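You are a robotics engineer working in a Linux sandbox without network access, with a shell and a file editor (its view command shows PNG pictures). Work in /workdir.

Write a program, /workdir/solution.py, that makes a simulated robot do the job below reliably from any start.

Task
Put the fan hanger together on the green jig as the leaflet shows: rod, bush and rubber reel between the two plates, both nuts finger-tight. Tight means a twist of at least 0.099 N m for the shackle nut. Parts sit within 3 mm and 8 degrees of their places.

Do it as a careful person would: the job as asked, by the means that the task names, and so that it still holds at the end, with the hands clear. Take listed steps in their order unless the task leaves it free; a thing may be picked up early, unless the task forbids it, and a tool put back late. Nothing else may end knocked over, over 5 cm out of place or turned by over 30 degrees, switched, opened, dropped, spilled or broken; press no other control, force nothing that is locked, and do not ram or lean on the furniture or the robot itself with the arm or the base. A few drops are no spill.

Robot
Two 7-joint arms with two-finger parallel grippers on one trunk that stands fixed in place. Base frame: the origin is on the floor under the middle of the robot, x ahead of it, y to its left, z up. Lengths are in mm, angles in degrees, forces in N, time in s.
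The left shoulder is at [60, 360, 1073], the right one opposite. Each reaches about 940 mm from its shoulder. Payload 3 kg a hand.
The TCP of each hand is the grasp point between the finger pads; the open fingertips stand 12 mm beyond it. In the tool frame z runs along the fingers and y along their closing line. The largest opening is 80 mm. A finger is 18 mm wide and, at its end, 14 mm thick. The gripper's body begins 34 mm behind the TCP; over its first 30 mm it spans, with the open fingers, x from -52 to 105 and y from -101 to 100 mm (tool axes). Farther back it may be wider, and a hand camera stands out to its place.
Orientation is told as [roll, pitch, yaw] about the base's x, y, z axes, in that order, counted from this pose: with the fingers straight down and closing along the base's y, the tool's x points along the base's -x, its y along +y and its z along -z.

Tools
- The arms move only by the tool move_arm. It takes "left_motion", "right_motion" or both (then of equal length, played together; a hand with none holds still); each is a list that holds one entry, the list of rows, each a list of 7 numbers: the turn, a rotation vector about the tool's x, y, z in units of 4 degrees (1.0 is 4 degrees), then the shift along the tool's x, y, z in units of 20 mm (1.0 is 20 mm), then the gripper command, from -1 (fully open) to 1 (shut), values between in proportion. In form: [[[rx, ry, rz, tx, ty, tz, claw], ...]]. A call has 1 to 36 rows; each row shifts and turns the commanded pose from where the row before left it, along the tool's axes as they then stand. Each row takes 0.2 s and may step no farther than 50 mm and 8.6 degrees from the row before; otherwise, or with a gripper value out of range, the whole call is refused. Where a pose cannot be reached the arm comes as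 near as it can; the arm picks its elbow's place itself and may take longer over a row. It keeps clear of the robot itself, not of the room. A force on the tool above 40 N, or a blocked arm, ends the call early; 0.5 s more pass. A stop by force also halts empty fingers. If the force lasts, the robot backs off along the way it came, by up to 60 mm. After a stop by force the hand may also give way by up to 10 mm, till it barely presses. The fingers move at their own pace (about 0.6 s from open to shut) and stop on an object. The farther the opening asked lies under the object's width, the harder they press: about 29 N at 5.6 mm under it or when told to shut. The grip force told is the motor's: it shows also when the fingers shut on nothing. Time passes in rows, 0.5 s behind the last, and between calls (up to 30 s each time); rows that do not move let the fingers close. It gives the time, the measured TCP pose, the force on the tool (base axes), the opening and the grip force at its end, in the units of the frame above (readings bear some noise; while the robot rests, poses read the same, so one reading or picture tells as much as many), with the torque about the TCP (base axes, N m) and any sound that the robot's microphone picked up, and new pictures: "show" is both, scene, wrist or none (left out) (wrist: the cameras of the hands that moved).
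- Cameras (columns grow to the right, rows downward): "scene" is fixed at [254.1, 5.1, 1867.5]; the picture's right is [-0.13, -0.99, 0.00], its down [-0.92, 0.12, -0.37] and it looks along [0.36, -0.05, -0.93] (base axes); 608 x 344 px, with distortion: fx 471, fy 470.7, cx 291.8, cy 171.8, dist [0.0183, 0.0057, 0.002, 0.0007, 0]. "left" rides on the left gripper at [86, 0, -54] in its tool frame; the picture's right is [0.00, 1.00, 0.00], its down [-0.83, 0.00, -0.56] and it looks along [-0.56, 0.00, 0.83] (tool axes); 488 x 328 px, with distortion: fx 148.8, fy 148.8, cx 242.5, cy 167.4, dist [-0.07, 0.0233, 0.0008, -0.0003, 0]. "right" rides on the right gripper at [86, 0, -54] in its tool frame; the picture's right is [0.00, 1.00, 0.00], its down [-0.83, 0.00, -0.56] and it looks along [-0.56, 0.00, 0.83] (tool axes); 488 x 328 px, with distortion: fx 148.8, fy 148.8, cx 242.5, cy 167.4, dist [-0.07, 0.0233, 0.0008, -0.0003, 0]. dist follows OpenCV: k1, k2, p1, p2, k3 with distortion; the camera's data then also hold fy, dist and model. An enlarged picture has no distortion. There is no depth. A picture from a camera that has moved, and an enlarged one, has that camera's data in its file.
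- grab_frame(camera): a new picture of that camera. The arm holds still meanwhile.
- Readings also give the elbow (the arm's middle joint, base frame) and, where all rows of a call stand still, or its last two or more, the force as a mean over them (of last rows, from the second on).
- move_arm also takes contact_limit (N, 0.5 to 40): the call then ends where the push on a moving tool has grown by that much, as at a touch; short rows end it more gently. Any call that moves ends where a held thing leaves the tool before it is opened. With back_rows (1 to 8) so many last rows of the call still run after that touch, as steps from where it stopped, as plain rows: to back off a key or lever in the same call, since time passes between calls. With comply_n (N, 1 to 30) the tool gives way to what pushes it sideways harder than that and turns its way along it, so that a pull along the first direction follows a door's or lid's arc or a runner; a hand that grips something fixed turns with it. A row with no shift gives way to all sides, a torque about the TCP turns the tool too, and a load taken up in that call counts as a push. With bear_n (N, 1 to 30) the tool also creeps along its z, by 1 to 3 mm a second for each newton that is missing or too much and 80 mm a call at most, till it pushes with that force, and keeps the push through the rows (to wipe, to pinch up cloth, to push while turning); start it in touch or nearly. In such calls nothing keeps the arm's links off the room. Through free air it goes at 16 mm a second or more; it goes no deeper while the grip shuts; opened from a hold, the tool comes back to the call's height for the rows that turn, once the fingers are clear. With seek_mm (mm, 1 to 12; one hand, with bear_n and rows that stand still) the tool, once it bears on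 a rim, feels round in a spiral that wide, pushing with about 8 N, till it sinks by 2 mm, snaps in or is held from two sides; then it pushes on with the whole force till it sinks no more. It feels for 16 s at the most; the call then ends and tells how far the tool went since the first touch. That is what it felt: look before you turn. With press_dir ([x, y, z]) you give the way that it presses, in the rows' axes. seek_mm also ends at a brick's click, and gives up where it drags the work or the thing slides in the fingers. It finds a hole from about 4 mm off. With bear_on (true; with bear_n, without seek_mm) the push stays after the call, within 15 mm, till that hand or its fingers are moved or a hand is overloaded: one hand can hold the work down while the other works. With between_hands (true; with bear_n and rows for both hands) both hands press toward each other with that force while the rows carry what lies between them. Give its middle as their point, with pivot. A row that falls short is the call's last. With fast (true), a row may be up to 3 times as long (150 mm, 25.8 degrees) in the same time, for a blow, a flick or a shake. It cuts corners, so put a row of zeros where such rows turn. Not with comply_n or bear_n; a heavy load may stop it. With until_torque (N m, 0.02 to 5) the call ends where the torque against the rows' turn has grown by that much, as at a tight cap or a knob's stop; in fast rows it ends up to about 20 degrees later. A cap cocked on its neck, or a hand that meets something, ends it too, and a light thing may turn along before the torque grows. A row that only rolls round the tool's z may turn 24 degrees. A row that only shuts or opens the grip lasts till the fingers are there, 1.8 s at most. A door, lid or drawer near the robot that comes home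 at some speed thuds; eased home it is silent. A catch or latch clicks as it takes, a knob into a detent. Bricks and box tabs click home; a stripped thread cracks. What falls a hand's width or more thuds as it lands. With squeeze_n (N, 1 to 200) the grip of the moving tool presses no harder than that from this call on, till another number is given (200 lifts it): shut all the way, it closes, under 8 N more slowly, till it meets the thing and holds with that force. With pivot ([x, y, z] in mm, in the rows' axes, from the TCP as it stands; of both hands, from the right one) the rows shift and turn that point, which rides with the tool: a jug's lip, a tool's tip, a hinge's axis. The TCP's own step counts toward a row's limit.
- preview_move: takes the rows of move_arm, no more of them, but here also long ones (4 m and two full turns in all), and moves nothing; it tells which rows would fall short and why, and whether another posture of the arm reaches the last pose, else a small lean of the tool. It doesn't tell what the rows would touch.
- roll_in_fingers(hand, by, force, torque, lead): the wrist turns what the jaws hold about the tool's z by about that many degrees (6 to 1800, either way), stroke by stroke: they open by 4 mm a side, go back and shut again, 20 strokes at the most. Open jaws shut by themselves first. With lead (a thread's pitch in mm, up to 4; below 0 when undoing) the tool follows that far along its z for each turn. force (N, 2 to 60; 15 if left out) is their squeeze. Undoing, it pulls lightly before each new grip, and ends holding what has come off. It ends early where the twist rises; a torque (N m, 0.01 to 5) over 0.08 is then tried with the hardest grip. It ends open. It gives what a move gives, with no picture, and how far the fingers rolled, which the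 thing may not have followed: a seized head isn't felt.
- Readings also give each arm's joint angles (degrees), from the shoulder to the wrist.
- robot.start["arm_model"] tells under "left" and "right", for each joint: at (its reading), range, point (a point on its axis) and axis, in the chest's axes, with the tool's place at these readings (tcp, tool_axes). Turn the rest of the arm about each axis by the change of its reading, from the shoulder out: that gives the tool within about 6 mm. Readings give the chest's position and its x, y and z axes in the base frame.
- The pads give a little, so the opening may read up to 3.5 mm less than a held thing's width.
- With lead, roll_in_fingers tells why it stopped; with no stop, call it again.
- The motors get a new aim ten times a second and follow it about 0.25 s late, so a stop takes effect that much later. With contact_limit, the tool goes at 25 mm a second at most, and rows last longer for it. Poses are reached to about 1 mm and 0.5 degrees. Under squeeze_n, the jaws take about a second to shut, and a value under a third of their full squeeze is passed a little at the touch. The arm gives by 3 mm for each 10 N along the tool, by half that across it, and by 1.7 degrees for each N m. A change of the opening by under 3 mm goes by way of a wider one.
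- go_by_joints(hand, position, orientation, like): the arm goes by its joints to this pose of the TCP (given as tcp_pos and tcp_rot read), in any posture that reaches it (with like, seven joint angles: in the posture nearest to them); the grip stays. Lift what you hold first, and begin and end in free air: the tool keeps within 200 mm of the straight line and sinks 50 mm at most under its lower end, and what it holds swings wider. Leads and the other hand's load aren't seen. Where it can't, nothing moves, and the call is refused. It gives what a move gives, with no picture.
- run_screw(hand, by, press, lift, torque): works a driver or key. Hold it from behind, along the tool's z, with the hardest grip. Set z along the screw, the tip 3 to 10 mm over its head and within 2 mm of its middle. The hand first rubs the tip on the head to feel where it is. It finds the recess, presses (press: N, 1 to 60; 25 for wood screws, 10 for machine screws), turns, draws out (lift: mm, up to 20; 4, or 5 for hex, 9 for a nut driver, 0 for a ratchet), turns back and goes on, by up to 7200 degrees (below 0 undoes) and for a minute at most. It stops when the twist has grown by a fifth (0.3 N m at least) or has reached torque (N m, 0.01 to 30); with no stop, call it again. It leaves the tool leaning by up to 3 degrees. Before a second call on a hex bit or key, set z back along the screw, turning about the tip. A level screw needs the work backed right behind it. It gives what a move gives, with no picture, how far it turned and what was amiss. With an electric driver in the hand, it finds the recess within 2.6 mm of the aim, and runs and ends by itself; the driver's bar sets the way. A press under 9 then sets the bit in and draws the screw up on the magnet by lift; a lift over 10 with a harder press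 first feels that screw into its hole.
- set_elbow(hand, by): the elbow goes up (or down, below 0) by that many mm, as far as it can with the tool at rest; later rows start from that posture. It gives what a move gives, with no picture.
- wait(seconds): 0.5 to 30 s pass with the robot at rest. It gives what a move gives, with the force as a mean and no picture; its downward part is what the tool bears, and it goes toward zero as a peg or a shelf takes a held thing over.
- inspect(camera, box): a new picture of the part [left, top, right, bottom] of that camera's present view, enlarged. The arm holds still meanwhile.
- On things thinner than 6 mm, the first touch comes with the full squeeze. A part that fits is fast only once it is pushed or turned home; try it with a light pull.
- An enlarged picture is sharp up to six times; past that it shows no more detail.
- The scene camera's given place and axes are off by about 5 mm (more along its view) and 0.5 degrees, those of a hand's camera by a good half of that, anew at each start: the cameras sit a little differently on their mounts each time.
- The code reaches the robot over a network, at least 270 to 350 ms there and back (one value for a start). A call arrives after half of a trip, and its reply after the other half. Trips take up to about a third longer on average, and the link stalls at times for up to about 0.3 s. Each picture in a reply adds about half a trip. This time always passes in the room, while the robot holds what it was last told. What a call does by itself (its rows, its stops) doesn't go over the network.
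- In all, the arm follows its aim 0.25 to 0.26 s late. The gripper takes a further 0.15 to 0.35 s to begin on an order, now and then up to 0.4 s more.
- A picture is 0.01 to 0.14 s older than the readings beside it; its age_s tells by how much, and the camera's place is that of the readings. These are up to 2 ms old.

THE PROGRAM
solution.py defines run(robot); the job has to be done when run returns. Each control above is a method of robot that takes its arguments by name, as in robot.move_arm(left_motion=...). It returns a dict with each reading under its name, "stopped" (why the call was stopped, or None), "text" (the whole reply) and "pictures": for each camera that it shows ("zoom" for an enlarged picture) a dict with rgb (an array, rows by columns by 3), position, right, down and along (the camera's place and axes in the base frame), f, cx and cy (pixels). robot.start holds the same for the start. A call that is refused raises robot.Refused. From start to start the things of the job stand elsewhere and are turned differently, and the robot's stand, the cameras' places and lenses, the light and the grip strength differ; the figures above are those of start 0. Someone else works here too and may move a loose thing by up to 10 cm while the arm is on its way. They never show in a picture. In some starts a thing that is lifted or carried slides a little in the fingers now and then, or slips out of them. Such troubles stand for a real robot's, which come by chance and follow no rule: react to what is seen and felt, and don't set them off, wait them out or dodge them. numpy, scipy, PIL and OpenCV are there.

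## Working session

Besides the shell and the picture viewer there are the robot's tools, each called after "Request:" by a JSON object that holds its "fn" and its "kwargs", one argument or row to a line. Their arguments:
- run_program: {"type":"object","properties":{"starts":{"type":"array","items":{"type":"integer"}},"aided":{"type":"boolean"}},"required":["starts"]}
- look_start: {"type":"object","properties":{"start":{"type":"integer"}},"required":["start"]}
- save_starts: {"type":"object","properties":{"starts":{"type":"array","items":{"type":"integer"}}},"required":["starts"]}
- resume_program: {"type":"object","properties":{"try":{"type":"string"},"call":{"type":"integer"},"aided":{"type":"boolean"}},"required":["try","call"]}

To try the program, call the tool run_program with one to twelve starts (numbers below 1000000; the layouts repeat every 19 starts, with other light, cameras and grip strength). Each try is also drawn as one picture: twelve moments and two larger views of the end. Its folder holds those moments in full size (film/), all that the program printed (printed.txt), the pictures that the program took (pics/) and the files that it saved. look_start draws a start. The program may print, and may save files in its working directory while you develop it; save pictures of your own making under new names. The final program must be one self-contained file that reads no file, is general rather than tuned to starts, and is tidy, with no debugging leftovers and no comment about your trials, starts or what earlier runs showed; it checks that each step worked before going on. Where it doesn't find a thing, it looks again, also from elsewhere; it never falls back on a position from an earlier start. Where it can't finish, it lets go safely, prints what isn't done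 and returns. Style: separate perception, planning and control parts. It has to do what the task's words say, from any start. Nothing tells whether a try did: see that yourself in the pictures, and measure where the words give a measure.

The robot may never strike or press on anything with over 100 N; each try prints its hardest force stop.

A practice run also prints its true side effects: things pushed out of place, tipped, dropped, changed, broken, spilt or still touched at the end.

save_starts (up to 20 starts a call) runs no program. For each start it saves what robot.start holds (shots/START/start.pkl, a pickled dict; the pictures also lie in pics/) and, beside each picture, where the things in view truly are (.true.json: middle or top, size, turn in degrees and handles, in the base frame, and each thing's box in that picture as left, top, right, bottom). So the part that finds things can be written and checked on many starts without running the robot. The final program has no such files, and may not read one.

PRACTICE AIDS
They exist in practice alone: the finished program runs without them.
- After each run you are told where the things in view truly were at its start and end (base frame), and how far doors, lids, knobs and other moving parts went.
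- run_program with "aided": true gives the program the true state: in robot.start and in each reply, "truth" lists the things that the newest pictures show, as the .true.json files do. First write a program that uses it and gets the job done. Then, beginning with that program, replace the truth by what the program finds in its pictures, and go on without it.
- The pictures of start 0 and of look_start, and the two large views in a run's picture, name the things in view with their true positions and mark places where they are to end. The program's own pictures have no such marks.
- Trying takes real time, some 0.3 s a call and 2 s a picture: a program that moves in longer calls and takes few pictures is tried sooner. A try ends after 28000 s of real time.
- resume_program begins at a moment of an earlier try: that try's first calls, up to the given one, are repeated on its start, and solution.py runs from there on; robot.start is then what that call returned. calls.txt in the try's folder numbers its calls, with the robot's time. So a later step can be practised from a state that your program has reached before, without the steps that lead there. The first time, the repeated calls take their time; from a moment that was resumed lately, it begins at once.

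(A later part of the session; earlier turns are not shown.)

```bash
cd /workdir && cat src/c_vision.py src/d_finding.py
```

```text
# ======================================================================================
# Perception: shapes are fitted to the edges in enlarged pictures of the hand cameras
# ======================================================================================

FAINT_EDGE = 0.02        # change of log brightness for each pixel that just counts as an edge
EDGE_ERROR = 0.3         # how far off a millimetre of edge may be seen
CAMERA_MOUNT = Pose([86, 0, -54], turn(Y, -34.2) @ turn(Z, 90))
FINGER = Shape([box(-9, 9, -1.5, 12.5, -5, 12),
                Solid(rectangle(-10.5, 10.5, 6.5, 14, -5), rectangle(-10.5, 10.5, 17, 27, -25))])
PALM = Shape([box(-25, 25, -100, 100, -100, -33)], spacing=50)


def hand_bodies(tool, opening):
    """What the hand puts in the way of its own camera."""
    return [(PALM, tool), *((FINGER, tool.spun(a) @ Pose(opening / 2 * Y)) for a in (0, 180))]


def lens(picture):
    """The camera matrix and the distortion of a picture."""
    matrix = [[picture["f"], 0, picture["cx"]],
              [0, picture.get("fy", picture["f"]), picture["cy"]], [0, 0, 1]]
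    return np.array(matrix, float), np.array(picture.get("dist", np.zeros(5)), float)


def edge_directions(tone, blur, faint):
    """Edge direction as (cos 2a, sin 2a), near zero where there is no clear edge."""
    gx, gy = (cv2.Sobel(tone, -1, *order, scale=1 / 8) for order in ((1, 0), (0, 1)))
    xx, yy, xy = (cv2.GaussianBlur(cv2.transform(a * b, np.full((1, 3), 1 / 3)), (0, 0), blur)
                  for a, b in ((gx, gx), (gy, gy), (gx, gy)))
    total = xx + yy + faint ** 2 / max(blur, 1.0)
    return np.dstack([(xx - yy) / total, 2 * xy / total])


class View:
    """A picture without distortion, the camera's pose, and the shapes that stand in its way."""

    def __init__(self, picture, correction=Pose(), blockers=()):
        self.rgb = np.asarray(picture["rgb"], np.float32)
        self.size = np.array(self.rgb.shape[1::-1])
        self.f, self.centre = picture["f"], np.array([picture["cx"], picture["cy"]])
        self.matrix = np.c_[np.eye(3, 2) * self.f, [*self.centre, 1]]
        matrix, distortion = lens(picture)
        if distortion.any():
            self.rgb = cv2.undistort(self.rgb, matrix, distortion, None, self.matrix)
        axes = np.column_stack([picture["right"], picture["down"], picture["along"]])
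        self.reported = Pose(picture["position"], Rotation.from_matrix(axes).as_matrix())
        self.camera = self.reported @ correction
        self.blockers = list(blockers)
        self.tone = cv2.GaussianBlur(np.log(self.rgb + 30), (0, 0), 0.7)
        self._fields = {}

    def correct(self, correction):
        self.camera = self.reported @ correction

    def project(self, points):
        q = (np.asarray(points) - self.camera.p) @ self.camera.R
        return q[..., :2] / np.maximum(q[..., 2:], 1.0) * self.f + self.centre

    def rays(self, pixels):
        xy = (np.asarray(pixels, float) - self.centre) / self.f
        return np.concatenate([xy, np.ones_like(xy[..., :1])], -1) @ self.camera.R.T

    def at_height(self, pixels, z):
        rays = self.rays(pixels)
        drop = np.asarray(z - self.camera.p[2])[..., None]
        return self.camera.p + rays * drop / np.minimum(rays[..., 2:], -1e-3)

    def scale(self, point):
        """Pixels for each mm at a point."""
        return self.f / max((point - self.camera.p) @ self.camera.R[:, 2], 30.0)

    def contains(self, pixels, border=3):
        return ((pixels > border) & (pixels < self.size - 1 - border)).all(-1)

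    def from_plane(self, z):
        """The homography from x and y at a height to the picture."""
        return self.matrix @ self.camera.R.T @ np.column_stack([X, Y, z * Z - self.camera.p])

    def edge_field(self, blur):
        blur = round(max(blur, 0.5) * 2) / 2
        if blur not in self._fields:
            self._fields[blur] = cv2.GaussianBlur(edge_directions(self.tone, blur, FAINT_EDGE),
                                                  (0, 0), 0.7 * blur)
        return self._fields[blur]

    def outline(self, shape, pose, blockers=()):
        """The shape's visible edge points: indices, pixels, edge normals and lengths."""
        index = shape.seen_from(pose.inverse()(self.camera.p))
        points = pose(shape.points[index])
        keep = self.contains(self.project(points))
        for other, other_pose in (*self.blockers, *blockers):
            keep[keep] = ~other.hides(other_pose, self.camera.p, points[keep], -0.15)
        index, points = index[keep], points[keep]
        pixels = self.project(points)
        tangents = shape.tangents[index] @ pose.R.T
        along = unit(self.project(points + 0.05 * tangents) - pixels)
        across = np.linalg.norm(np.cross(tangents, unit(points - self.camera.p)), axis=1)
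        return index, pixels, np.c_[-along[:, 1], along[:, 0]], shape.lengths[index] * across

    def nearest_edges(self, pixels, normals, reach):
        """Along each normal, the offset of the best edge within reach, and its clearness."""
        steps = np.arange(-np.ceil(reach) - 1, np.ceil(reach) + 1.1, 0.5)
        line = pixels[:, None] + steps[None, :, None] * normals[:, None]
        sideways = np.c_[-normals[:, 1], normals[:, 0]][:, None]
        profile = np.mean([cv2.remap(self.tone, (line + k * sideways).astype(np.float32), None,
                                     cv2.INTER_LINEAR, borderMode=cv2.BORDER_REPLICATE)
                           for k in (-1.5, 0, 1.5)], axis=0)
        contrast = np.sqrt(((profile[:, 2:] - profile[:, :-2]) ** 2).mean(2))
        slope = np.linalg.norm(np.exp(profile[:, 2:]) - np.exp(profile[:, :-2]), axis=2)
        before, here, after = slope[:, :-2], slope[:, 1:-1], slope[:, 2:]
        steps, contrast = steps[2:-2], contrast[:, 1:-1] * ((here >= before) & (here > after))
        best = (np.sqrt(contrast) * np.exp(-0.5 * (steps / (0.6 * reach)) ** 2)).argmax(1)
        at = np.arange(len(pixels)), best
        bend = np.minimum(before[at] - 2 * here[at] + after[at], -1e-6)
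        offsets = steps[best] + np.clip(0.25 * (before[at] - after[at]) / bend, -0.5, 0.5)
        return offsets, contrast[at] ** 2 / (contrast[at] ** 2 + (2 * FAINT_EDGE) ** 2)


def edge_equations(view, shape, pose, reach, blockers=()):
    """Weighted linear equations that pull the shape's edges onto the picture's.

    Gives the derivatives by a nudge of the shape and of the camera, and the misses.
    """
    index, pixels, normals, lengths = view.outline(shape, pose, blockers)
    if len(index) == 0:
        return np.zeros((0, 6)), np.zeros((0, 6)), np.zeros(0)
    local = shape.points[index]
    q = view.camera.inverse()(pose(local))
    mm = q[:, 2] / view.f
    reach = max(reach / np.median(mm), 2.0)
    offsets, clearness = view.nearest_edges(pixels, normals, reach)
    weights = np.sqrt(lengths * clearness / (1 + (offsets / (0.3 * reach)) ** 2)) / EDGE_ERROR
    in_camera = np.c_[normals, -(normals * q[:, :2]).sum(1) / q[:, 2]] * weights[:, None]
    in_shape = in_camera @ view.camera.R.T @ pose.R
    return (np.c_[in_shape, np.radians(np.cross(local, in_shape))],
            -np.c_[in_camera, np.radians(np.cross(q, in_camera))], offsets * mm * weights)


def fit(views, shape, guess, freedom, axes=np.eye(3), reaches=(1.5, 1.0, 0.7, 0.5, 0.4, 0.4),
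        blockers=(), start=None):
    """The pose at which the shape's edges match the views.

    freedom tells how far it is likely to be from the guess, along and about the given axes.
    """
    pose = start or guess
    stiffness = 1 / np.maximum(freedom, 1e-3)
    for reach in reaches:
        equations = [edge_equations(view, shape, pose, reach, blockers) for view in views]
        to_axes = np.kron(np.eye(2), axes.T @ pose.R)
        away = np.r_[(pose.p - guess.p) @ axes, turn_vector(pose.R @ guess.R.T) @ axes]
        matrix = np.vstack([e[0] for e in equations] + [stiffness[:, None] * to_axes])
        misses = np.concatenate([e[2] for e in equations] + [-stiffness * away])
        pose = pose.nudged(np.linalg.lstsq(matrix, misses, rcond=None)[0])
    return pose


def match(view, shape, pose, shifts=np.zeros((1, 3)), tolerance=0.15, blockers=(), most=600):
    """For each shift of the pose, the share of the shape's edges that the picture shows."""
    index, _, normals, lengths = view.outline(shape, pose, blockers)
    if lengths.sum() < 15:
        return np.zeros(len(shifts))
    thin = slice(None, None, len(index) // most + 1)
    points, (nx, ny), lengths = pose(shape.points[index[thin]]), normals[thin].T, lengths[thin]
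    pixels = view.project(points + shifts[:, None]).astype(np.float32)
    seen = cv2.remap(view.edge_field(tolerance * view.scale(points.mean(0))), pixels, None,
                     cv2.INTER_LINEAR)
    return (seen * np.c_[nx * nx - ny * ny, 2 * nx * ny]).sum(2) @ lengths / lengths.sum()


def grid(first, second, step):
    """Shifts out to plus and minus two vectors, about a step apart."""
    spans = [np.linspace(-1, 1, 2 * int(np.ceil(np.linalg.norm(v) / step)) + 1)[:, None] * v
             for v in (first, second)]
    return (spans[0][:, None] + spans[1][None]).reshape(-1, 3)


def search(view, shape, poses, shifts, tolerance, blockers=()):
    """Each pose at its best shift, as (match, pose), the best first."""
    found = []
    for pose in poses:
        scores = match(view, shape, pose, shifts, tolerance, blockers, most=200)
        found.append((float(scores.max()), pose.shifted(shifts[scores.argmax()])))
    return sorted(found, key=lambda entry: -entry[0])


def calibrate(views, jig, jig_freedom):
    """From views of the jig at several turns of one hand: its camera's correction and the jig."""
    correction, guess = Pose(), jig
    free = [0, 1, 5]
    for reach in (6, 5, 4, 3, 2, 1.5, 1, 0.7, 0.5, 0.5):
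        equations = [edge_equations(view, JIG, jig, reach) for view in views]
        moved = guess.inverse() @ jig
        away = np.r_[moved.p[:2], turn_vector(moved.R)[2], correction.p, turn_vector(correction.R)]
        stiffness = 1 / np.r_[jig_freedom, 2, 2, 3, 0.15, 0.15, 0.15]
        matrix = np.vstack([np.c_[e[0][:, free], e[1]] for e in equations] + [np.diag(stiffness)])
        misses = np.concatenate([e[2] for e in equations] + [-stiffness * away])
        step = np.linalg.lstsq(matrix, misses, rcond=None)[0]
        jig = jig.nudged(np.r_[step[:2], 0, 0, 0, step[2]])
        correction = correction.nudged(step[3:])
        for view in views:
            view.correct(correction)
    return correction, jig


def green_bars(view):
    """Poses, but for a half turn, of the middles of green things as large as the jig."""
    red, green, blue = cv2.split(view.rgb)
    labels, _ = ndimage.label((green > 1.12 * np.maximum(red, blue)) & (green > 40), np.ones((3, 3)))
    for label in np.flatnonzero(np.bincount(labels.ravel())[1:] > 150) + 1:
        points = view.at_height(np.argwhere(labels == label)[:, ::-1], BENCH + 8)
        middle, (length, width), yaw = cv2.minAreaRect(points[:, :2].astype(np.float32))
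        if length < width:
            length, width, yaw = width, length, yaw + 90
        if 260 < length < 305 and 35 < width < 100 and np.hypot(*middle) < 1000:
            yield Pose([*middle, BENCH], turn(Z, yaw))


def find_jig(views, bar):
    """The jig's pose from that of a green bar, or None where the edges do not bear it out."""
    view = min(views, key=lambda view: flat_distance(view.camera.p, bar.p))
    origin = Pose(-(JIG.low + JIG.high) / 2 * X)
    poses = [bar.spun(end + yaw) @ origin for end in (0, 180) for yaw in np.arange(-6, 6.1, 0.75)]
    score, pose = search(view, JIG, poses, grid(27 * X, 27 * Y, 1.5), 1.0)[0]
    return pose if score > 0.5 else None


def surface_points(views):
    """Points on all that stands on the bench, by stereo between views taken side by side."""
    def mean(image):
        return cv2.blur(image, (7, 7))

    greys = [view.tone.mean(2) for view in views]
    greys = [grey - cv2.GaussianBlur(grey, (0, 0), 4) for grey in greys]
    eyes = np.array([view.camera.p for view in views])
    top = eyes[:, 2].mean()
    levels = top - 1 / np.linspace(1 / (top - BENCH + 15), 1 / 90, 130)
    heights = []
    for view, grey in zip(views, greys):
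        neighbours = np.argsort(np.linalg.norm(eyes - view.camera.p, axis=1))[1:4]
        level = mean(grey)
        spread = mean(grey * grey) - level * level + 1e-4
        best, height = np.full_like(grey, 0.55), np.full_like(grey, np.nan)
        for z in levels:
            to_plane, likeness = np.linalg.inv(view.from_plane(z)), []
            for k in neighbours:
                other = cv2.warpPerspective(greys[k], views[k].from_plane(z) @ to_plane,
                                            grey.shape[::-1], flags=BACKWARD)
                other_level = mean(other)
                likeness.append(2 * (mean(grey * other) - level * other_level)
                                / (spread + mean(other * other) - other_level * other_level))
            best_two = (sum(likeness) - np.min(likeness, axis=0)) / 2
            height[best_two > best] = z
            best = np.maximum(best, best_two)
        heights.append(height)
    agreed = []
    for view, height in zip(views, heights):
        pixels = np.dstack(np.meshgrid(*map(np.arange, view.size)))
        points = view.at_height(pixels, np.nan_to_num(height))
        votes = sum(abs(cv2.remap(other_height, other.project(points).astype(np.float32), None,
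                                  cv2.INTER_NEAREST) - height) < 4
                    for other, other_height in zip(views, heights))
        agreed.append(points[votes >= 3])
    cube = np.array([6, 6, 4])
    cubes, counts = np.unique(np.vstack(agreed) // cube, axis=0, return_counts=True)
    return (cubes[counts >= 3] + 0.5) * cube


BACKWARD = cv2.INTER_LINEAR | cv2.WARP_INVERSE_MAP


class Overlay:
    """Several views laid over each other on level planes, where edges at that height add up."""

    CELL = 1.25

    def __init__(self, views, middle, half_size):
        self.views, self.low = views, middle[:2] - half_size
        self.size = [int(2 * half / self.CELL) for half in half_size]
        self._fields = {}

    def edge_field(self, z):
        if z not in self._fields:
            from_cells = np.c_[np.eye(3, 2) * self.CELL, [*self.low, 1]]
            total, count = 0, 0.3
            for view in self.views:
                tone = cv2.warpPerspective(view.tone, view.from_plane(z) @ from_cells, self.size,
                                           flags=BACKWARD)
                seen = cv2.erode((tone[..., 0] > 0).astype(np.float32), np.ones((7, 7)))[..., None]
                total, count = total + seen * edge_directions(tone, 0.5, 0.03), count + seen
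            self._fields[z] = total / count
        return self._fields[z]

    def suggest(self, kind, rest, count=30):
        """The poses at which the outline of a resting part, seen from above, shows best."""
        shape = kind.shape
        index = shape.seen_from(rest.inverse()(1e4 * Z))
        heights = rest(shape.points[index])[:, 2]
        z = round(np.median(heights))
        index = index[abs(heights - z) < 3]
        weights = shape.lengths[index, None] / shape.lengths[index].sum()
        radius = np.linalg.norm(rest(shape.points[index])[:, :2], axis=1).max()
        half = int(radius / self.CELL) + 2
        layers = cv2.split(self.edge_field(z))
        best, best_yaw = np.zeros_like(layers[0]), np.zeros_like(layers[0])
        for yaw in np.arange(0, kind.period if rest.R[2, 2] > 0.9 else 360, 170 / radius):
            pose = Pose(R=turn(Z, yaw)) @ rest
            column, row = np.rint(pose(shape.points[index])[:, :2] / self.CELL + half).astype(int).T
            tx, ty, _ = pose.R @ shape.tangents[index].T
            kernel = np.zeros((2 * half + 1, 2 * half + 1, 2), np.float32)
            np.add.at(kernel, (row, column), np.c_[ty * ty - tx * tx, -2 * tx * ty] * weights)
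            score = sum(cv2.filter2D(layer, -1, part, borderType=cv2.BORDER_CONSTANT)
                        for layer, part in zip(layers, cv2.split(kernel)))
            best_yaw[score > best] = yaw
            best = np.maximum(best, score)
        peaks = np.argwhere((best == ndimage.maximum_filter(best, 9)) & (best > 0.2))
        return [Pose([*(self.low + self.CELL * peak[::-1]), 0], turn(Z, best_yaw[tuple(peak)])) @ rest
                for peak in peaks[np.argsort(-best[tuple(peaks.T)])][:count]]

    def rate(self, part):
        """Fits a suggested part to the nearest views and tells how well it matches them."""
        middle, shape = part.middle, part.kind.shape
        views = sorted((view for view in self.views if view.contains(view.project(middle), 15)),
                       key=lambda view: np.linalg.norm(view.camera.p - middle))[:4]
        part.pose = fit(views, shape, part.pose, [3, 3, 0.3, 0, 0, 10], reaches=(2, 1.5, 1))
        return sum(match(view, shape, part.pose)[0] for view in views) / max(len(views), 1.5)

    def find(self, kind, count, ruled_out):
        """Up to count parts of a kind, the likeliest first."""
        least = 0.38 if kind is BOLT else 0.6
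        rated, found = [], []
        for rest in kind.rests:
            parts = (Part(kind, pose) for pose in self.suggest(kind, rest))
            rated += [(self.rate(part), part) for part in parts if not ruled_out(part)]
            found = []
            for score, part in sorted(rated, key=lambda entry: -entry[0]):
                if score > least and not any(other.covers(part.middle, 5) for _, other in found):
                    found.append((score, part))
            if sum(score > 0.68 for score, _ in found) >= count:
                break
        return [part for _, part in found[:count]]


SEEN = 0.55              # the share of a part's edges that a close view has to show


def turns_about_z(pose, span, step):
    return [Pose(pose.p, turn(Z, yaw) @ pose.R) for yaw in np.arange(-span, span + 0.01, step)]


def locate(views, part):
    """A resting part near where it is expected, or None if the last view does not show it."""
    kind, view = part.kind, views[-1]
    poses = turns_about_z(part.pose, *((30, 6) if kind.period == 60 else (4, 2)))
    _, pose = search(view, kind.shape, poses, grid(8 * X, 8 * Y, 0.7), 0.4)[0]
    spin = 0 if kind.period == ROUND and pose.R[2, 2] > 0.9 else 20
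    pose = fit([view], kind.shape, pose, [5, 5, 0, 0, 0, spin])
    pose = fit(views, kind.shape, pose, [5, 5, 3 if len(views) > 1 else 0.3, 0, 0, spin],
               reaches=(2, 1.5, 1, 0.7, 0.5, 0.4))
    return pose if match(view, kind.shape, pose)[0] > SEEN else None


def locate_held(view, kind, tool, held):
    """Where a part sits in the tool's frame, given where it sat; None if it does not show."""
    shape, before = kind.shape, tool @ held
    stayed = fit([view], shape, before, [1, 0.5, 0.1, 1, 5, 0.2 if kind.period == ROUND else 4],
                 turn(Z, heading(tool.R[:, 1]) - 90))
    pad = Pose(tool(PAD * Z), tool.R)
    poses = [pad @ Pose(R=turn(Y, pitch)) @ pad.inverse() @ before for pitch in range(-24, 25, 2)]
    _, slid = search(view, shape, poses, grid(12 * Z, 2 * tool.R[:, 0], 0.5), 0.3)[0]
    slid = fit([view], shape, slid, [2, 0.5, 2, 1, 5, 0.2 if kind.period == ROUND else 4],
               turn(Z, heading(tool.R[:, 1]) - 90))
    score, pose = max((match(view, shape, stayed)[0] + 0.04, stayed),
                      (match(view, shape, slid)[0], slid), key=lambda entry: entry[0])
    return tool.inverse() @ pose if score > SEEN else None


PAD = 4.0                # the middle of the pads along the tool's z


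class Scene:
    """What is known of the bench. Each arm has its own measure of the jig's pose."""

    def __init__(self):
        self.jig = {}
        self.fitted = {}          # step: the pose of its part in the jig's frame
        self.loose = []
        self.mistaken = []        # parts that were not there on a close look
        self.surface = np.zeros((0, 3))
        self.clutter = np.zeros((0, 3))

    def assembly(self, side, without=None):
        return [Part(step.kind, self.jig[side] @ pose)
                for step, pose in self.fitted.items() if step is not without]

    def bodies(self, side, without=None):
        """The jig and the parts on it."""
        return [(JIG, self.jig[side]), *(part.body for part in self.assembly(side, without))]

    def missing(self, kind):
        return (sum(step.kind is kind and step not in self.fitted for step in STEPS)
                - sum(part.kind is kind for part in self.loose))

    def add_parts(self, overlay, side):
        """Looks for all parts whose place is not known."""
        def ruled_out(part):
            known = (*self.loose, *self.assembly(side),
                     *(other for other in self.mistaken if other.kind is part.kind))
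            return any(other.covers(part.middle, 4) for other in known)

        for kind in KINDS:
            if self.missing(kind) > 0:
                self.loose += overlay.find(kind, self.missing(kind), ruled_out)

    def set_surface(self, points, bodies=()):
        """Keeps as clutter the points over the bench that the known bodies do not explain."""
        self.surface = points
        points = points[points[:, 2] > BENCH + 9]
        for shape, pose in bodies:
            local = pose.inverse()(points)
            gap = np.linalg.norm(local - np.clip(local, shape.low, shape.high), axis=1)
            points = points[gap > 22]
        self.clutter = points

    def refit_jig(self, side, view, blockers=()):
        blockers = [*blockers, *(part.body for part in self.assembly(side))]
        self.jig[side] = fit([view], JIG, self.jig[side], [0.5, 0.5, 0, 0, 0, 0.03],
                             reaches=(1.5, 1, 0.7, 0.5), blockers=blockers)

    def see_fitted(self, side, view, step, pose, freedom, blockers=()):
        """A step's part near a pose in the jig's frame, or None if the view does not show it."""
        blockers = [*blockers, *self.bodies(side, without=step)]
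        jig, shape = self.jig[side], step.kind.shape
        pose = fit([view], shape, jig @ pose, freedom, blockers=blockers)
        seen = match(view, shape, pose, blockers=blockers)[0] > SEEN - 0.1
        return jig.inverse() @ pose if seen else None
```

```bash
cd /workdir && cat src/e_planning.py
```

```text
# ======================================================================================
# Planning: grasps and routes that the arms can reach and where the hands have room
# ======================================================================================

SIGN = {"left": 1, "right": -1}
DOWN = np.diag([-1.0, 1.0, -1.0])
FINGERTIPS = rectangle(-9, 9, -9, 9, 12)
CLEAR = BENCH + 64       # what is this high passes over every part
LEANS = (0, 10, -10, 20, -20, 30, 38, 45)
RELAY_COST = 25.0        # of setting a part down on the way and taking it anew


def tool_axes(yaw, lean=0.0):
    """Fingers down and turned by yaw; a lean about the closing line lifts the camera."""
    return turn(Z, yaw) @ turn(Y, lean) @ DOWN


def tool_yaw(tool):
    return heading(tool.R[:, 1]) - 90


def shoulder(side):
    return np.array([60.0, 360.0 * SIGN[side], 1073.0])


def spare_reach(side, tool):
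    """How much farther the wrist could go from the shoulder."""
    flange = (tool(-207 * Z) - shoulder(side)) @ tool.R
    return 715 - np.hypot(flange[2], np.hypot(*flange[:2]) - 88)


def wrist_roll(side, tool):
    """How far the last joint is from the middle of its range, which ends at 164."""
    bearing = heading(tool(-207 * Z) - shoulder(side))
    return wrap(tool_yaw(tool) - bearing + 45 * SIGN[side])


def upright_tool(side, point, roll):
    """The upright tool with a given wrist roll, as near to a point as is easy to reach."""
    out = (point - shoulder(side)) * [1, 1, 0]
    point = point - unit(out) * max(np.linalg.norm(out) - 775, 0)
    return Pose(point, tool_axes(heading(out) - 45 * SIGN[side] + roll))


def lifted_to(tool, height, points=FINGERTIPS):
    """The tool raised so that none of its points is under a height."""
    return tool.shifted(max(height - tool(points)[:, 2].min(), 0) * Z)


def hand_points(opening):
    """Points that fill the hand, in the tool's frame."""
    finger = np.vstack([lattice(-9, 9, 0, 14, -5, 12, 3.6), lattice(-10, 10, 5, 21, -15, -8, 7),
                        lattice(-10, 10, 10, 30, -34, -18, 7)]) + opening / 2 * Y
    return np.vstack([finger, finger * [1, -1, 1],
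                      lattice(-30, 30, -103, 103, -32, -32, 7),
                      lattice(-32, 32, -103, 103, -100, -40, 16),
                      lattice(-52, 45, -25, 25, -100, -36, 8),
                      lattice(62, 107, -20, 20, -75, -34, 7),
                      lattice(-42, 42, -42, 42, -260, -100, 21)])


def load_points(kind, held):
    return held(kind.shape.points[::len(kind.shape.points) // 300 + 1])


def between(side, start, end, step=40.0):
    """Poses from start to end, a row apart; the wrist turns the way that its range allows."""
    swing = wrap(tool_yaw(end) - tool_yaw(start))
    swing += 360 * round((wrist_roll(side, end) - wrist_roll(side, start) - swing) / 360)
    tilt = turn_vector(start.R.T @ turn(Z, -swing) @ end.R)
    count = int(max(np.linalg.norm(end.p - start.p) / step,
                    (abs(swing) + np.linalg.norm(tilt)) / 7.5)) + 1
    return [Pose(start.p + t * (end.p - start.p), turn(Z, t * swing) @ start.R @ turn(tilt, t))
            for t in np.arange(1, count + 1) / count]


class Terrain:
    """The height of what stands on the bench, on a grid of 1 mm."""

    CORNER, SIZE = np.array([150, -800]), np.array([1000, 1600])

    def __init__(self, points, bodies=()):
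        self.heights = np.zeros(self.SIZE, np.float32)
        solids = [pose(solid.corners) for shape, pose in bodies for solid in shape.solids]
        for corners in sorted(solids, key=lambda corners: corners[:, 2].max()):
            outline = cv2.convexHull(np.column_stack(self.cells(corners)[::-1]))
            cv2.fillConvexPoly(self.heights, outline, corners[:, 2].max())
        dotted = np.zeros_like(self.heights)
        np.maximum.at(dotted, self.cells(points), points[:, 2])
        self.heights = np.maximum(self.heights, cv2.dilate(dotted, np.ones((7, 7))))
        self.padded = self.highest_within(12) + 6

    def cells(self, points):
        return tuple(np.clip(np.rint(points[:, :2] - self.CORNER), 0, self.SIZE - 1).astype(np.int32).T)

    def highest_within(self, radius):
        disc = cv2.getStructuringElement(cv2.MORPH_ELLIPSE, (2 * radius + 1,) * 2)
        return cv2.dilate(self.heights, disc)

    def crowding(self, points):
        """A cost that is high where the points run into something, and low where they come near."""
        cells, z = self.cells(points), points[:, 2]
        inside = np.clip(np.maximum(self.heights[cells], BENCH) - z, 0, 3).sum()
        near = np.clip(self.padded[cells] - z, 0, 3).sum()
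        return 15 * np.sqrt(inside) + 0.6 * np.sqrt(near)


def strain(side, tool):
    """The cost of a pose to the arm: for its lean and for coming near the arm's limits."""
    spare, roll = spare_reach(side, tool), abs(wrist_roll(side, tool))
    if spare < 0 or roll > 162:
        return np.inf
    return (0.3 * angle_between(tool.R[:, 2], -Z) + 0.1 * max(30 - spare, 0)
            + 0.01 * roll + 0.2 * max(roll - 135, 0))


def grasps(part):
    """All ways to grip a part from above, as (its pose, the tool's pose, cost)."""
    kind = part.kind
    if part.pose.R[2, 2] > 0.9:
        twins = [part.pose.spun(a) for a in range(0, 360, kind.period)]
        ways = [(pose, heading(pose.R[:, 0]) + side) for pose in twins for side in kind.sides]
    else:
        ways = [(part.pose, heading(part.pose.R[:, 2]) + side) for side in (0, 180)]
    floor = max(part.foot - kind.overhang, BENCH + 0.7)
    for (pose, camera), (rank, hold), lean in itertools.product(ways, enumerate(kind.holds), LEANS):
        tool = Pose(pose(hold), tool_axes(camera + 180, lean)) @ Pose(-PAD * Z)
        yield pose, lifted_to(tool, floor), 3.0 * rank


@dataclass
class Transfer:
    """Which hand takes a part and how, and the poses at which it may let go of it."""
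    cost: float
    side: str
    part: Part
    tool: Pose
    held: Pose
    targets: list
    direct: bool = True


class Planner:
    def __init__(self, scene):
        self.scene = scene
        self.shunned = []         # (side, tool) of what was tried and went wrong

    def terrain(self, side, without=None):
        scene = self.scene
        bodies = [part.body for part in scene.loose if part is not without]
        return Terrain(scene.clutter, bodies + (scene.bodies(side, without) if side in scene.jig else []))

    def cost(self, side, tool, points, terrain):
        cost = strain(side, tool)
        if cost == np.inf:
            return cost
        return cost + terrain.crowding(tool(points)) + 40 * sum(
            side == other_side and flat_distance(tool.p, other.p) < 15
            and np.linalg.norm(turn_vector(tool.R.T @ other.R)) < 25
            for other_side, other in self.shunned)

    def seats(self, side, step):
        """The poses that fulfil a step."""
        return [self.scene.jig[side] @ Pose(step.place).spun(a) for a in range(0, 360, step.period)]

    def best_target(self, side, kind, held, targets, terrain):
        """The target at which the hand has the easiest time, and its cost."""
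        points, to_tool = hand_points(kind.width + 2 * kind.play), held.inverse()
        costs = [self.cost(side, lifted_to(target @ to_tool, target(kind.mouth)[2] + 1), points, terrain)
                 + 0.8 * angle_between(target.R[:, 2], Z) for target in targets]
        return min(costs), targets[np.argmin(costs)]

    def best_transfer(self, part, hands, targets_for):
        """The cheapest way to bring a part to a target. hands maps each side to its tool's pose."""
        best, points = None, hand_points(part.kind.width + 2 * part.kind.play)
        for side, now in hands.items():
            terrain = self.terrain(side, without=part)
            ways = [(cost + self.cost(side, tool, points, terrain) + 0.01 * np.linalg.norm(tool.p - now.p)
                     + 0.01 * np.linalg.norm(turn_vector(tool.R.T @ now.R)), pose, tool)
                    for pose, tool, cost in grasps(part)]
            for cost, pose, tool in sorted(ways, key=lambda way: way[0]):
                if cost >= (best.cost if best else np.inf):
                    break
                held = tool.inverse() @ pose
                targets = targets_for(side, held)
                cost += self.best_target(side, part.kind, held, targets, terrain)[0]
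                if cost < (best.cost if best else np.inf):
                    best = Transfer(cost, side, part, tool, held, targets)
        return best

    def free_spot(self, part, goal):
        """A bare place on the bench that both hands reach, not far off the part's way."""
        scene = self.scene
        terrain = Terrain(scene.surface, [other.body for other in scene.loose])
        seen = cv2.morphologyEx((terrain.heights > 0).astype(np.uint8), cv2.MORPH_CLOSE, np.ones((25, 25)))
        room = cv2.distanceTransform(seen * (terrain.heights < BENCH + 8), cv2.DIST_L2, 5)
        spots = lattice(300, 900, -400, 400, BENCH, BENCH, 8)
        far = np.max([np.linalg.norm((spots - shoulder(side))[:, :2], axis=1) for side in SIGN], axis=0)
        cells = terrain.cells(spots)
        cost = (np.linalg.norm(spots - part.middle, axis=1) + np.linalg.norm(spots - goal, axis=1)
                + 30 * np.maximum(42 - room[cells], 0) + 30 * np.maximum(far - 780, 0)
                + 3 * np.maximum(cv2.dilate(terrain.heights, np.ones((181, 181)))[cells] - BENCH - 45, 0))
        return spots[cost.argmin()]

    def transfer(self, part, step, hands, takers):
        """How one of the takers brings a part to its place, or first to a free spot; or None."""
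        def seats(side, _):
            return self.seats(side, step)

        def on_spot(_, held):
            """Upright, or so near to it that a part that was lying settles on its foot."""
            closing = held.R[1]
            tilts = (0,) if part.pose.R[2, 2] > 0.9 else (0, 6, -6, 12, -12, 18, -18)
            return [spot.spun(a) @ Pose(R=turn(closing, tilt)) for a in range(0, 360, 20) for tilt in tilts]

        takers = {side: hands[side] for side in takers}
        direct = self.best_transfer(part, takers, seats) if part.pose.R[2, 2] > 0.9 else None
        if direct and direct.cost < RELAY_COST:
            return direct
        goal = self.scene.jig["left"](step.place)
        spot = Pose(self.free_spot(part, goal) - part.kind.shape.low[2] * Z)
        relay = self.best_transfer(part, takers, on_spot)
        onward = self.best_transfer(Part(part.kind, spot), hands, seats)
        if relay and onward:
            relay.cost, relay.direct = relay.cost + RELAY_COST + onward.cost, False
            if not direct or relay.cost < direct.cost:
                return relay
        return direct

    def route(self, side, start, end, points):
        """Poses that lead up, across and down, with the turn where there is room for it."""
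        terrain, routes = self.terrain(side), []
        middle = (start.p + end.p) / 2
        for extra, pivot in itertools.product(
                (0, 50, 120, 200), (None, start.p, end.p, middle, middle - 100 * X, middle - 200 * X)):
            first, last = (lifted_to(pose, CLEAR + extra, points) for pose in (start, end))
            stops = [first, last]
            if pivot is not None:
                point = np.array([*pivot[:2], max(first.p[2], last.p[2])])
                stops[1:1] = [Pose(point, turn(Z, heading(point - shoulder(side))
                                               - heading(pose.p - shoulder(side))) @ pose.R)
                              for pose in stops]
            across = [lifted_to(pose, CLEAR, points) for a, b in itertools.pairwise(stops)
                      for pose in between(side, a, b, 30)]
            poses = between(side, start, first, 20) + across + between(side, last, end, 20)
            trouble = sum(terrain.crowding(pose(points)) + 50 * max(-2 - spare_reach(side, pose), 0)
                          for pose in across)
            routes.append((trouble + 0.5 * len(poses), poses))
            if trouble == 0:
                break
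        return min(routes, key=lambda entry: entry[0])[1]

    def strokes(self, step, active):
        """The side, the lean and the range of the tool's yaw, highest first, for turning a nut."""
        options, points = [], hand_points(NUT.width + 2 * NUT.play)
        for side in SIGN:
            terrain = self.terrain(side, without=step)
            foot = self.scene.jig[side]([*step.place[:2], NUT_SEAT])
            yaws = tool_yaw(upright_tool(side, foot, 0)) + np.arange(150, -151, -5)
            for lean in (0, 5, -5, 10, -10, 15, 20, 30):
                tools = [nut_grip(foot, yaw, lean) for yaw in yaws]
                runs, count = ndimage.label([spare_reach(side, tool) > 0
                                             and terrain.crowding(tool(points)) < 25 for tool in tools])
                for run in (yaws[runs == k + 1] for k in range(count)):
                    options.append((np.ptp(run) - 6 * abs(lean) + 30 * (side == active),
                                    side, lean, run[0], run[-1]))
        return max((option for option in options if option[3] - option[4] >= 90), default=[0])[1:]


def nut_grip(foot, yaw, lean):
    """The tool on a nut that sits on its bolt, with the fingertips a little over the nut's foot."""
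    tool = Pose(foot + NUT.holds[0], tool_axes(yaw, lean)) @ Pose(-2 * PAD * Z)
    return lifted_to(tool, foot[2] + 2.0)
```

```bash
cd /workdir && cat src/f_control.py
```

```text
# ======================================================================================
# Control: the arms, and the job step by step
# ======================================================================================

class Setback(Exception):
    """Something went wrong that another try may mend."""


class Arm:
    def __init__(self, robot, side):
        self.robot, self.side, self.readings = robot, side, robot.start
        self.asked_opening = 80.0
        self.correction = Pose()
        self.calibrated = False
        self.kind = self.held = None      # what it holds, and its pose in the tool's frame

    def read(self, name):
        return np.asarray(self.readings[f"{self.side}_{name}"], float)

    @property
    def tool(self):
        axes = Rotation.from_euler("xyz", self.read("tcp_rot"), degrees=True).as_matrix()
        return Pose(self.read("tcp_pos"), axes @ DOWN)

    @property
    def load(self):
        return Part(self.kind, self.tool @ self.held)

    @property
    def points(self):
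        points = hand_points(float(self.read("opening")))
        return np.vstack([points, load_points(self.kind, self.held)]) if self.kind else points

    def play(self, steps, **limits):
        """Plays steps given in the tool's frame. Tells whether one of the limits ended them."""
        claw = 1 - self.asked_opening / 40
        rows = [np.round([*turn_vector(step.R) / 4, *step.p / 20, claw], 6).tolist() for step in steps]
        self.readings = self.robot.move_arm(**{f"{self.side}_motion": [rows]}, **limits)
        stopped = self.readings["stopped"]
        if self.kind and self.read("opening") < self.kind.width - 4.5:
            name, self.kind = self.kind.name, None
            raise Setback(f"the {name} is not in the fingers")
        if stopped and "asked" not in stopped:
            raise Setback(stopped)
        return bool(stopped)

    def follow(self, poses, **limits):
        for first in range(0, len(poses), 36):
            chunk = [self.tool, *poses[first:first + 36]]
            if first:
                self.expect(poses[first - 1])
            if self.play([a.inverse() @ b for a, b in itertools.pairwise(chunk)], **limits):
                return True
        return False

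    def expect(self, pose):
        if np.linalg.norm(self.tool.p - pose.p) > 9 or angle_between(self.tool.R[:, 1], pose.R[:, 1]) > 4:
            raise Setback(f"the {self.side} arm fell short")

    def move(self, pose, step=20.0):
        self.follow([*between(self.side, self.tool, pose, step), pose])
        self.expect(pose)

    def feel(self, pose, step, limit=4.0):
        """Moves slowly and tells whether it touched something."""
        return self.follow(between(self.side, self.tool, pose, step), contact_limit=limit)

    def grip(self, opening):
        self.asked_opening = opening
        self.play([Pose()])

    def let_go(self):
        opening, self.kind = self.kind.width + 2 * self.kind.play, None
        self.grip(opening)

    def view(self, picture):
        return View(picture, self.correction, hand_bodies(self.tool, float(self.read("opening"))))

    def glance(self):
        return self.view(self.robot.grab_frame(camera=self.side)["pictures"][self.side])

    def enlarge(self, frame):
        return self.view(self.robot.inspect(camera=self.side, box=frame)["pictures"]["zoom"])

    def look(self, point, extent):
        """An enlarged view of what lies within extent of a point."""
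        picture = self.robot.start["pictures"][self.side]
        local = (self.tool @ CAMERA_MOUNT @ self.correction).inverse()(point)
        middle = cv2.projectPoints(local[None], np.zeros(3), np.zeros(3), *lens(picture))[0].ravel()
        size = np.array(np.shape(picture["rgb"])[1::-1])
        half = size / 2 * np.clip(2 * extent * picture["f"] / max(local[2], 30) / size[1], 1 / 6, 0.9)
        middle = np.clip(middle, half, size - half)
        return self.enlarge(np.rint([*(middle - half), *(middle + half)]).astype(int).tolist())


class Fitter:
    """Does the job, checking each move by sight or touch."""

    TRIES = 9
    SEATED_TWIST, TIGHT_TWIST = 0.09, 0.17      # N m
    PROBES = ((0, 0), (0, 0), (1, 0), (-1, 0), (0, 1), (0, -1), (2, 0), (-2, 0),
              (1, 1), (-1, -1), (1, -1), (-1, 1))

    def __init__(self, robot):
        self.robot = robot
        self.arms = {side: Arm(robot, side) for side in SIGN}
        self.arm = self.arms["right"]
        self.scene = Scene()
        self.planner = Planner(self.scene)
        self.bar = None
        self.surveys = 0
        self.tight = set()

    # ---- getting about

    def travel(self, pose):
        arm = self.arm
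        arm.follow([*self.planner.route(arm.side, arm.tool, pose, arm.points), pose])
        arm.expect(pose)

    def park(self):
        self.travel(Pose([390, 480 * SIGN[self.arm.side], 1100], DOWN))

    def use(self, side):
        if side != self.arm.side:
            self.park()
            self.arm = self.arms[side]
        return self.arm

    def rise(self):
        self.arm.move(lifted_to(self.arm.tool, CLEAR, self.arm.points), 10)

    # ---- finding things

    def find_bar(self):
        """Finds the jig by its colour, in the first pictures or from other places."""
        views = [View(picture) for picture in self.robot.start["pictures"].values()]
        for x, y in itertools.product((480, 600), (-200, 0, 200)):
            bars = [bar for view in views for bar in green_bars(view)]
            if bars:
                return min(bars, key=lambda bar: sum(flat_distance(bar.p, other.p) for other in bars))
            arm = self.use("left" if y > 0 else "right")
            self.travel(Pose([x, y, 1100], DOWN))
            views = [arm.glance()]
        raise Setback("the jig is not to be seen")

    def calibrate(self, jig):
        """Measures the jig and the hand camera's place on the hand."""
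        arm = self.arm
        along = next((x for x in (-26, 30, 90) if flat_distance(jig(x * X), shoulder(arm.side)) < 795), 150)
        views = []
        for roll in SIGN[arm.side] * np.array([115, 0, -115]):
            self.travel(upright_tool(arm.side, jig([along, 0, 95]), roll))
            views.append(arm.look(jig([along, 0, 8]), 70 if along < 0 else 95))
        for shift in ((0, 0, 0), *ring(7, 0, 6)):
            correction, measured = calibrate(views, jig.shifted(shift), [8, 8, 2])
            if min(match(view, JIG, measured)[0] for view in views) > 0.7:
                arm.correction, arm.calibrated, self.scene.jig[arm.side] = correction, True, measured
                return
        raise Setback("the jig does not show clearly from close by")

    def survey(self):
        """Looks over the whole bench from above, each time from other places."""
        scene, close, points = self.scene, [], []
        self.bar = self.bar or self.find_bar()
        ahead, aside = ((-50, 0), (-85, 25), (-25, -25))[self.surveys % 3]
        self.surveys += 1
        for side in sorted(SIGN, key=lambda side: side != self.arm.side):
            arm, wide, enlarged = self.use(side), [], []
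            arm.asked_opening = 80.0
            for k in range(5):
                offset = [ahead - 50 * (k % 2), SIGN[side] * (310 - 70 * k) + aside, 260]
                self.travel(Pose(upright_tool(side, self.bar.p + offset, 0).p, DOWN))
                wide.append(arm.glance())
                enlarged.append(arm.enlarge([122, 38, 363, 200]))
            if not arm.calibrated:
                jig = next(iter(scene.jig.values()), None) or find_jig(enlarged, self.bar)
                if jig is None:
                    self.bar = None
                    raise Setback("the green thing is not the jig")
                scene.set_surface(surface_points(wide))
                self.calibrate(jig)
                for view in wide + enlarged:
                    view.correct(arm.correction)
            close += enlarged
            points.append(surface_points(wide))
        scene.loose = []
        scene.add_parts(Overlay(close, self.bar.p - 40 * X, (230, 520)), side)
        scene.set_surface(np.vstack(points), scene.bodies(side) + [part.body for part in scene.loose])

    def look_around(self, point):
        """Looks for the parts that have gone from their places, near a point."""
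        arm, views = self.use(min(SIGN, key=lambda side: flat_distance(point, shoulder(side))
                                  - 80 * (side == self.arm.side))), []
        self.rise()
        arm.asked_opening = 80.0
        point = np.array([min(point[0], self.bar.p[0] - 40), point[1], BENCH + 200])
        for offset in ((-40, -35, 0), (10, 0, 0), (-40, 35, 0)):
            self.travel(Pose(upright_tool(arm.side, point + offset, 0).p, DOWN))
            views.append(arm.enlarge([102, 22, 383, 211]))
        self.scene.add_parts(Overlay(views, point, (190, 190)), arm.side)

    def plan(self, step):
        """The best transfer of any part that would do for a step."""
        if not any(part.kind is step.kind for part in self.scene.loose):
            self.survey()
        hands = {side: arm.tool for side, arm in self.arms.items()}
        for part in self.scene.loose:
            transfer = part.kind is step.kind and self.planner.transfer(part, step, hands, SIGN)
            if transfer:
                return transfer
        self.scene.loose = [part for part in self.scene.loose if part.kind is not step.kind]
        raise Setback(f"no {step.kind.name} is to be seen within reach")

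    # ---- taking a part

    def sight(self, part, views):
        """Takes one more view of a loose part and measures it anew."""
        views.append(self.arm.look(part.pose(part.kind.focus), part.kind.extent + 5))
        pose = locate(views, part)
        if pose is None:
            self.scene.mistaken.append(part)
            raise Setback(f"the {part.kind.name} is not where it was seen")
        part.pose = pose

    def take(self, transfer, step):
        """Grips and lifts a part. Gives the transfer as planned anew after a close look."""
        arm, part, views = self.use(transfer.side), transfer.part, []
        kind = part.kind
        arm.asked_opening = kind.width + 2 * kind.play
        self.travel(lifted_to(transfer.tool.shifted(55 * Z), CLEAR, arm.points))
        part.pose = transfer.tool @ transfer.held
        self.sight(part, views)
        hands = {side: other.tool for side, other in self.arms.items()}
        transfer = self.planner.transfer(part, step, hands, [arm.side])
        if transfer is None:
            raise Setback(f"the {kind.name} is out of reach")
        part.pose = transfer.tool @ transfer.held
        self.planner.shunned.append((arm.side, transfer.tool))
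        self.travel(lifted_to(transfer.tool.shifted(30 * Z), CLEAR, arm.points))
        if arm.feel(transfer.tool.shifted(16 * Z), 5, 5.0):
            raise Setback(f"the hand met something over the {kind.name}")
        self.sight(part, views)
        tool = part.pose @ transfer.held.inverse()
        arm.move(tool.shifted(12 * Z))
        if arm.feel(tool, 2.5, 5.0) and arm.tool.p[2] > tool.p[2] + 4.5:
            raise Setback(f"the fingers met something beside the {kind.name}")
        arm.kind, arm.held = kind, arm.tool.inverse() @ part.pose
        arm.held.p[1] -= arm.held(kind.holds[0])[1]
        self.scene.loose.remove(part)
        arm.grip(0.0)
        self.planner.shunned.pop()
        self.rise()
        self.check_hold()
        return transfer

    def check_hold(self):
        arm = self.arm
        view = arm.look(arm.load.pose(arm.kind.focus), arm.kind.extent)
        held = locate_held(view, arm.kind, arm.tool, arm.held)
        if held is None:
            raise Setback(f"the {arm.kind.name} does not sit in the fingers as it should")
        arm.held = held

    # ---- putting it down

    def hover(self, targets):
        """Carries the part over the easiest of the targets, and gives that."""
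        arm = self.arm
        cost, target = self.planner.best_target(arm.side, arm.kind, arm.held, targets,
                                                self.planner.terrain(arm.side))
        if cost == np.inf:
            raise Setback(f"the {arm.kind.name} cannot be put down as it is held")
        self.travel(lifted_to(target @ arm.held.inverse(), CLEAR + 3, arm.points))
        return target

    def set_down(self, targets):
        arm = self.arm
        target = self.hover(targets)
        tool = target @ arm.held.inverse()
        if not arm.feel(tool.shifted(10 * Z), 4):
            arm.feel(tool.shifted(-3 * Z), 1.2, 3.0)
        upright = turn(unit(np.cross(target.R[:, 2], Z)), angle_between(target.R[:, 2], Z)) @ target.R
        self.scene.loose.insert(0, Part(arm.kind, Pose(target.p, upright if target.R[2, 2] > 0.9 else target.R)))
        arm.let_go()
        self.rise()

    def align(self, target, tolerance):
        """Brings the part in the hand to a pose, as exactly as asked."""
        arm = self.arm
        for _ in range(5):
            arm.move(target @ arm.held.inverse())
            if flat_distance(arm.load.pose(arm.kind.mouth), target(arm.kind.mouth)) < tolerance:
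                break

    def sight_seat(self, step, seat):
        """The seat as it follows from a look at the jig and at the parts that guide this one."""
        arm, scene = self.arm, self.scene
        in_jig = scene.jig[arm.side].inverse() @ seat
        view = arm.look(scene.jig[arm.side]([in_jig(arm.kind.mouth)[0], 0, step.entry / 2 + 6]), 38)
        scene.refit_jig(arm.side, view, [arm.load.body])
        for guide in step.guides:
            pose = scene.see_fitted(arm.side, view, guide, scene.fitted[guide],
                                    [0.4, 0.4, 0, 0, 0, 0], [arm.load.body]) or scene.fitted[guide]
            in_jig = in_jig.shifted((pose.p - guide.place) * [1, 1, 0] / len(step.guides))
        return scene.jig[arm.side] @ in_jig

    def insert(self, step, seats):
        """Feels the part in the hand onto its guide and down to its seat, and lets go."""
        arm, kind = self.arm, step.kind
        seat = self.hover(seats)
        self.check_hold()
        seat = self.sight_seat(step, seat)
        depth = BENCH + step.entry - seat(kind.mouth)[2]
        stride = 1.5 if step.guides and step.guides[0].kind is BOLT else 0.5

        def height():
            return (arm.load.pose(kind.mouth) - seat(kind.mouth))[2]

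        def push(target, pace):
            return arm.feel(target @ arm.held.inverse(), pace)

        self.align(seat.shifted(height() * Z), 1.0)
        push(seat.shifted((depth + 5) * Z), 4)
        for probe in self.PROBES:
            target = seat.shifted(turn(Z, tool_yaw(arm.tool)) @ [*probe, 0] * stride)
            self.check_hold()
            self.align(target.shifted((depth + 2) * Z), 0.1 + stride / 5)
            push(target.shifted(-3 * Z), 1.5)
            fingertips = arm.tool(FINGERTIPS)[:, 2].min() - seat(kind.mouth)[2]
            if min(height(), fingertips) < 2.0:
                arm.let_go()
                self.rise()
                return seat
            arm.move(arm.tool.shifted((depth + 3 - height()) * Z), 5)
        raise Setback(f"the {step.name} does not go into its place")

    def confirm(self, step, pose, slack=2.0):
        """Checks by sight that a step's part sits at a pose in the jig's frame."""
        arm, kind = self.arm, step.kind
        view = arm.look((self.scene.jig[arm.side] @ pose)(kind.focus), kind.extent + 3)
        spin = {ROUND: 0, 60: 10}.get(kind.period, 1)
        seen = self.scene.see_fitted(arm.side, view, step, pose, [0.5, 0.5, 1.5, 0.5, 0.5, spin])
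        if seen is None or np.linalg.norm(seen(kind.mouth) - pose(kind.mouth)) > slack:
            raise Setback(f"the {step.name} is not seen in its place")
        self.scene.fitted[step] = seen

    def fit_part(self, step):
        for _ in range(3):
            transfer = self.plan(step)
            part = transfer.part
            try:
                transfer = self.take(transfer, step)
                if transfer.direct:
                    seat = self.insert(step, transfer.targets)
                    return self.confirm(step, self.scene.jig[self.arm.side].inverse() @ seat)
                self.set_down(transfer.targets)
            except Setback:
                self.recover(part)
                raise
        raise Setback(f"there is no way to bring the {step.kind.name} to its place")

    def recover(self, part):
        """Puts a part back that is still in the hand, or else looks where it has gone."""
        if self.arm.kind:
            self.rise()
            self.set_down([part.pose])
        else:
            if part in self.scene.loose:
                self.scene.loose.remove(part)
            self.look_around(self.arm.tool.p)

    # ---- the nuts

    def screw(self, grip, foot, degrees, pace, twist):
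        """Turns a gripped nut along its thread. Tells whether the twist rose to the limit."""
        count = int(np.ceil(abs(degrees) / pace))
        angle = degrees / count
        along = Pose(foot - max(angle, 0) / 360 * THREAD_LEAD * Z, turn(Z, -angle)) @ Pose(-foot)
        limits = {"until_torque": twist} if twist else {}
        return any(self.arm.play([grip.inverse() @ along @ grip] * min(count - done, 36), **limits)
                   for done in range(0, count, 36))

    def tighten(self, step):
        """Runs a nut down stroke by stroke till it sits on the plate and bears the full twist."""
        choice = self.planner.strokes(step, self.arm.side)
        if not choice:
            raise Setback(f"no hand has room to turn the {step.name}")
        side, lean, highest, lowest = choice
        arm, scene = self.use(side), self.scene
        pace, opening, seated = 7.5 if lean else 22.0, NUT.width + 2 * NUT.play, False

        def next_grip():
            nut = scene.jig[side] @ scene.fitted[step]
            yaw = highest - (highest - heading(nut.R[:, 0])) % 60
            return nut_grip(nut.p, yaw, lean), nut.p, yaw

        arm.asked_opening = opening
        self.travel(lifted_to(next_grip()[0], CLEAR))
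        scene.refit_jig(side, arm.look(scene.jig[side]([step.place[0], 0, 20]), 45))
        for _ in range(60):
            self.confirm(step, scene.fitted[step], slack=2.5)
            grip, foot, yaw = next_grip()
            arm.move(grip, 8)
            arm.grip(0.0)
            if abs(arm.read("opening") - NUT.width) > 2.5:
                raise Setback(f"the fingers missed the {step.name}")
            room = yaw - lowest
            if seated:
                stopped = self.screw(grip, foot, min(room, 90), 2.5, self.TIGHT_TWIST)
            else:
                stopped = self.screw(grip, foot, room, pace, self.SEATED_TWIST)
            turned = (yaw - tool_yaw(arm.tool) + 20) % 360 - 20
            arm.grip(opening)
            sunk = turned / 360 * THREAD_LEAD
            scene.fitted[step] = scene.fitted[step].spun(-turned).shifted(-sunk * Z)
            if seated and stopped:
                break
            seated = stopped
            if turned > 30:
                self.screw(grip, foot, -60 * round(turned / 60 - 0.49) - turned % 60, pace, None)
        else:
            raise Setback(f"the {step.name} does not get tight")
        self.confirm(step, scene.fitted[step], slack=2.5)
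        self.rise()
        if scene.fitted[step].p[2] > NUT_SEAT + 1.5:
            raise Setback(f"the {step.name} binds before it reaches the plate")
        self.tight.add(step)

    # ---- the whole job

    def persist(self, action, *arguments):
        for tries_left in reversed(range(self.TRIES)):
            try:
                return action(*arguments)
            except (Setback, self.robot.Refused) as setback:
                if not tries_left:
                    raise
                print(f"Trying again: {setback}")

    def assemble(self):
        self.use("left")
        self.persist(self.survey)
        for step in STEPS:
            self.persist(self.fit_part, step)
            if step.kind is NUT:
                self.persist(self.tighten, step)

    def withdraw(self):
        """Leaves the work with empty hands."""
        arm = self.arm
        if arm.kind:
            spot = self.planner.free_spot(arm.load, arm.tool.p) - arm.kind.shape.low[2] * Z
            self.set_down([Pose(spot).spun(a) for a in range(0, 360, 20)])
        elif arm.asked_opening == 0:
            arm.grip(float(arm.read("opening")) + 10)
        self.rise()
        self.park()


def run(robot):
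    fitter = Fitter(robot)
    for stage in (fitter.assemble, fitter.withdraw):
        try:
            stage()
        except (Setback, robot.Refused) as setback:
            print(f"Giving up: {setback}")
    undone = [f"{step.name} not fitted" for step in STEPS if step not in fitter.scene.fitted]
    undone += [f"{step.name} not tight" for step in STEPS if step.kind is NUT and step not in fitter.tight]
    print("Not done: " + ", ".join(undone) if undone else "The hanger is together and both nuts are tight.")
```

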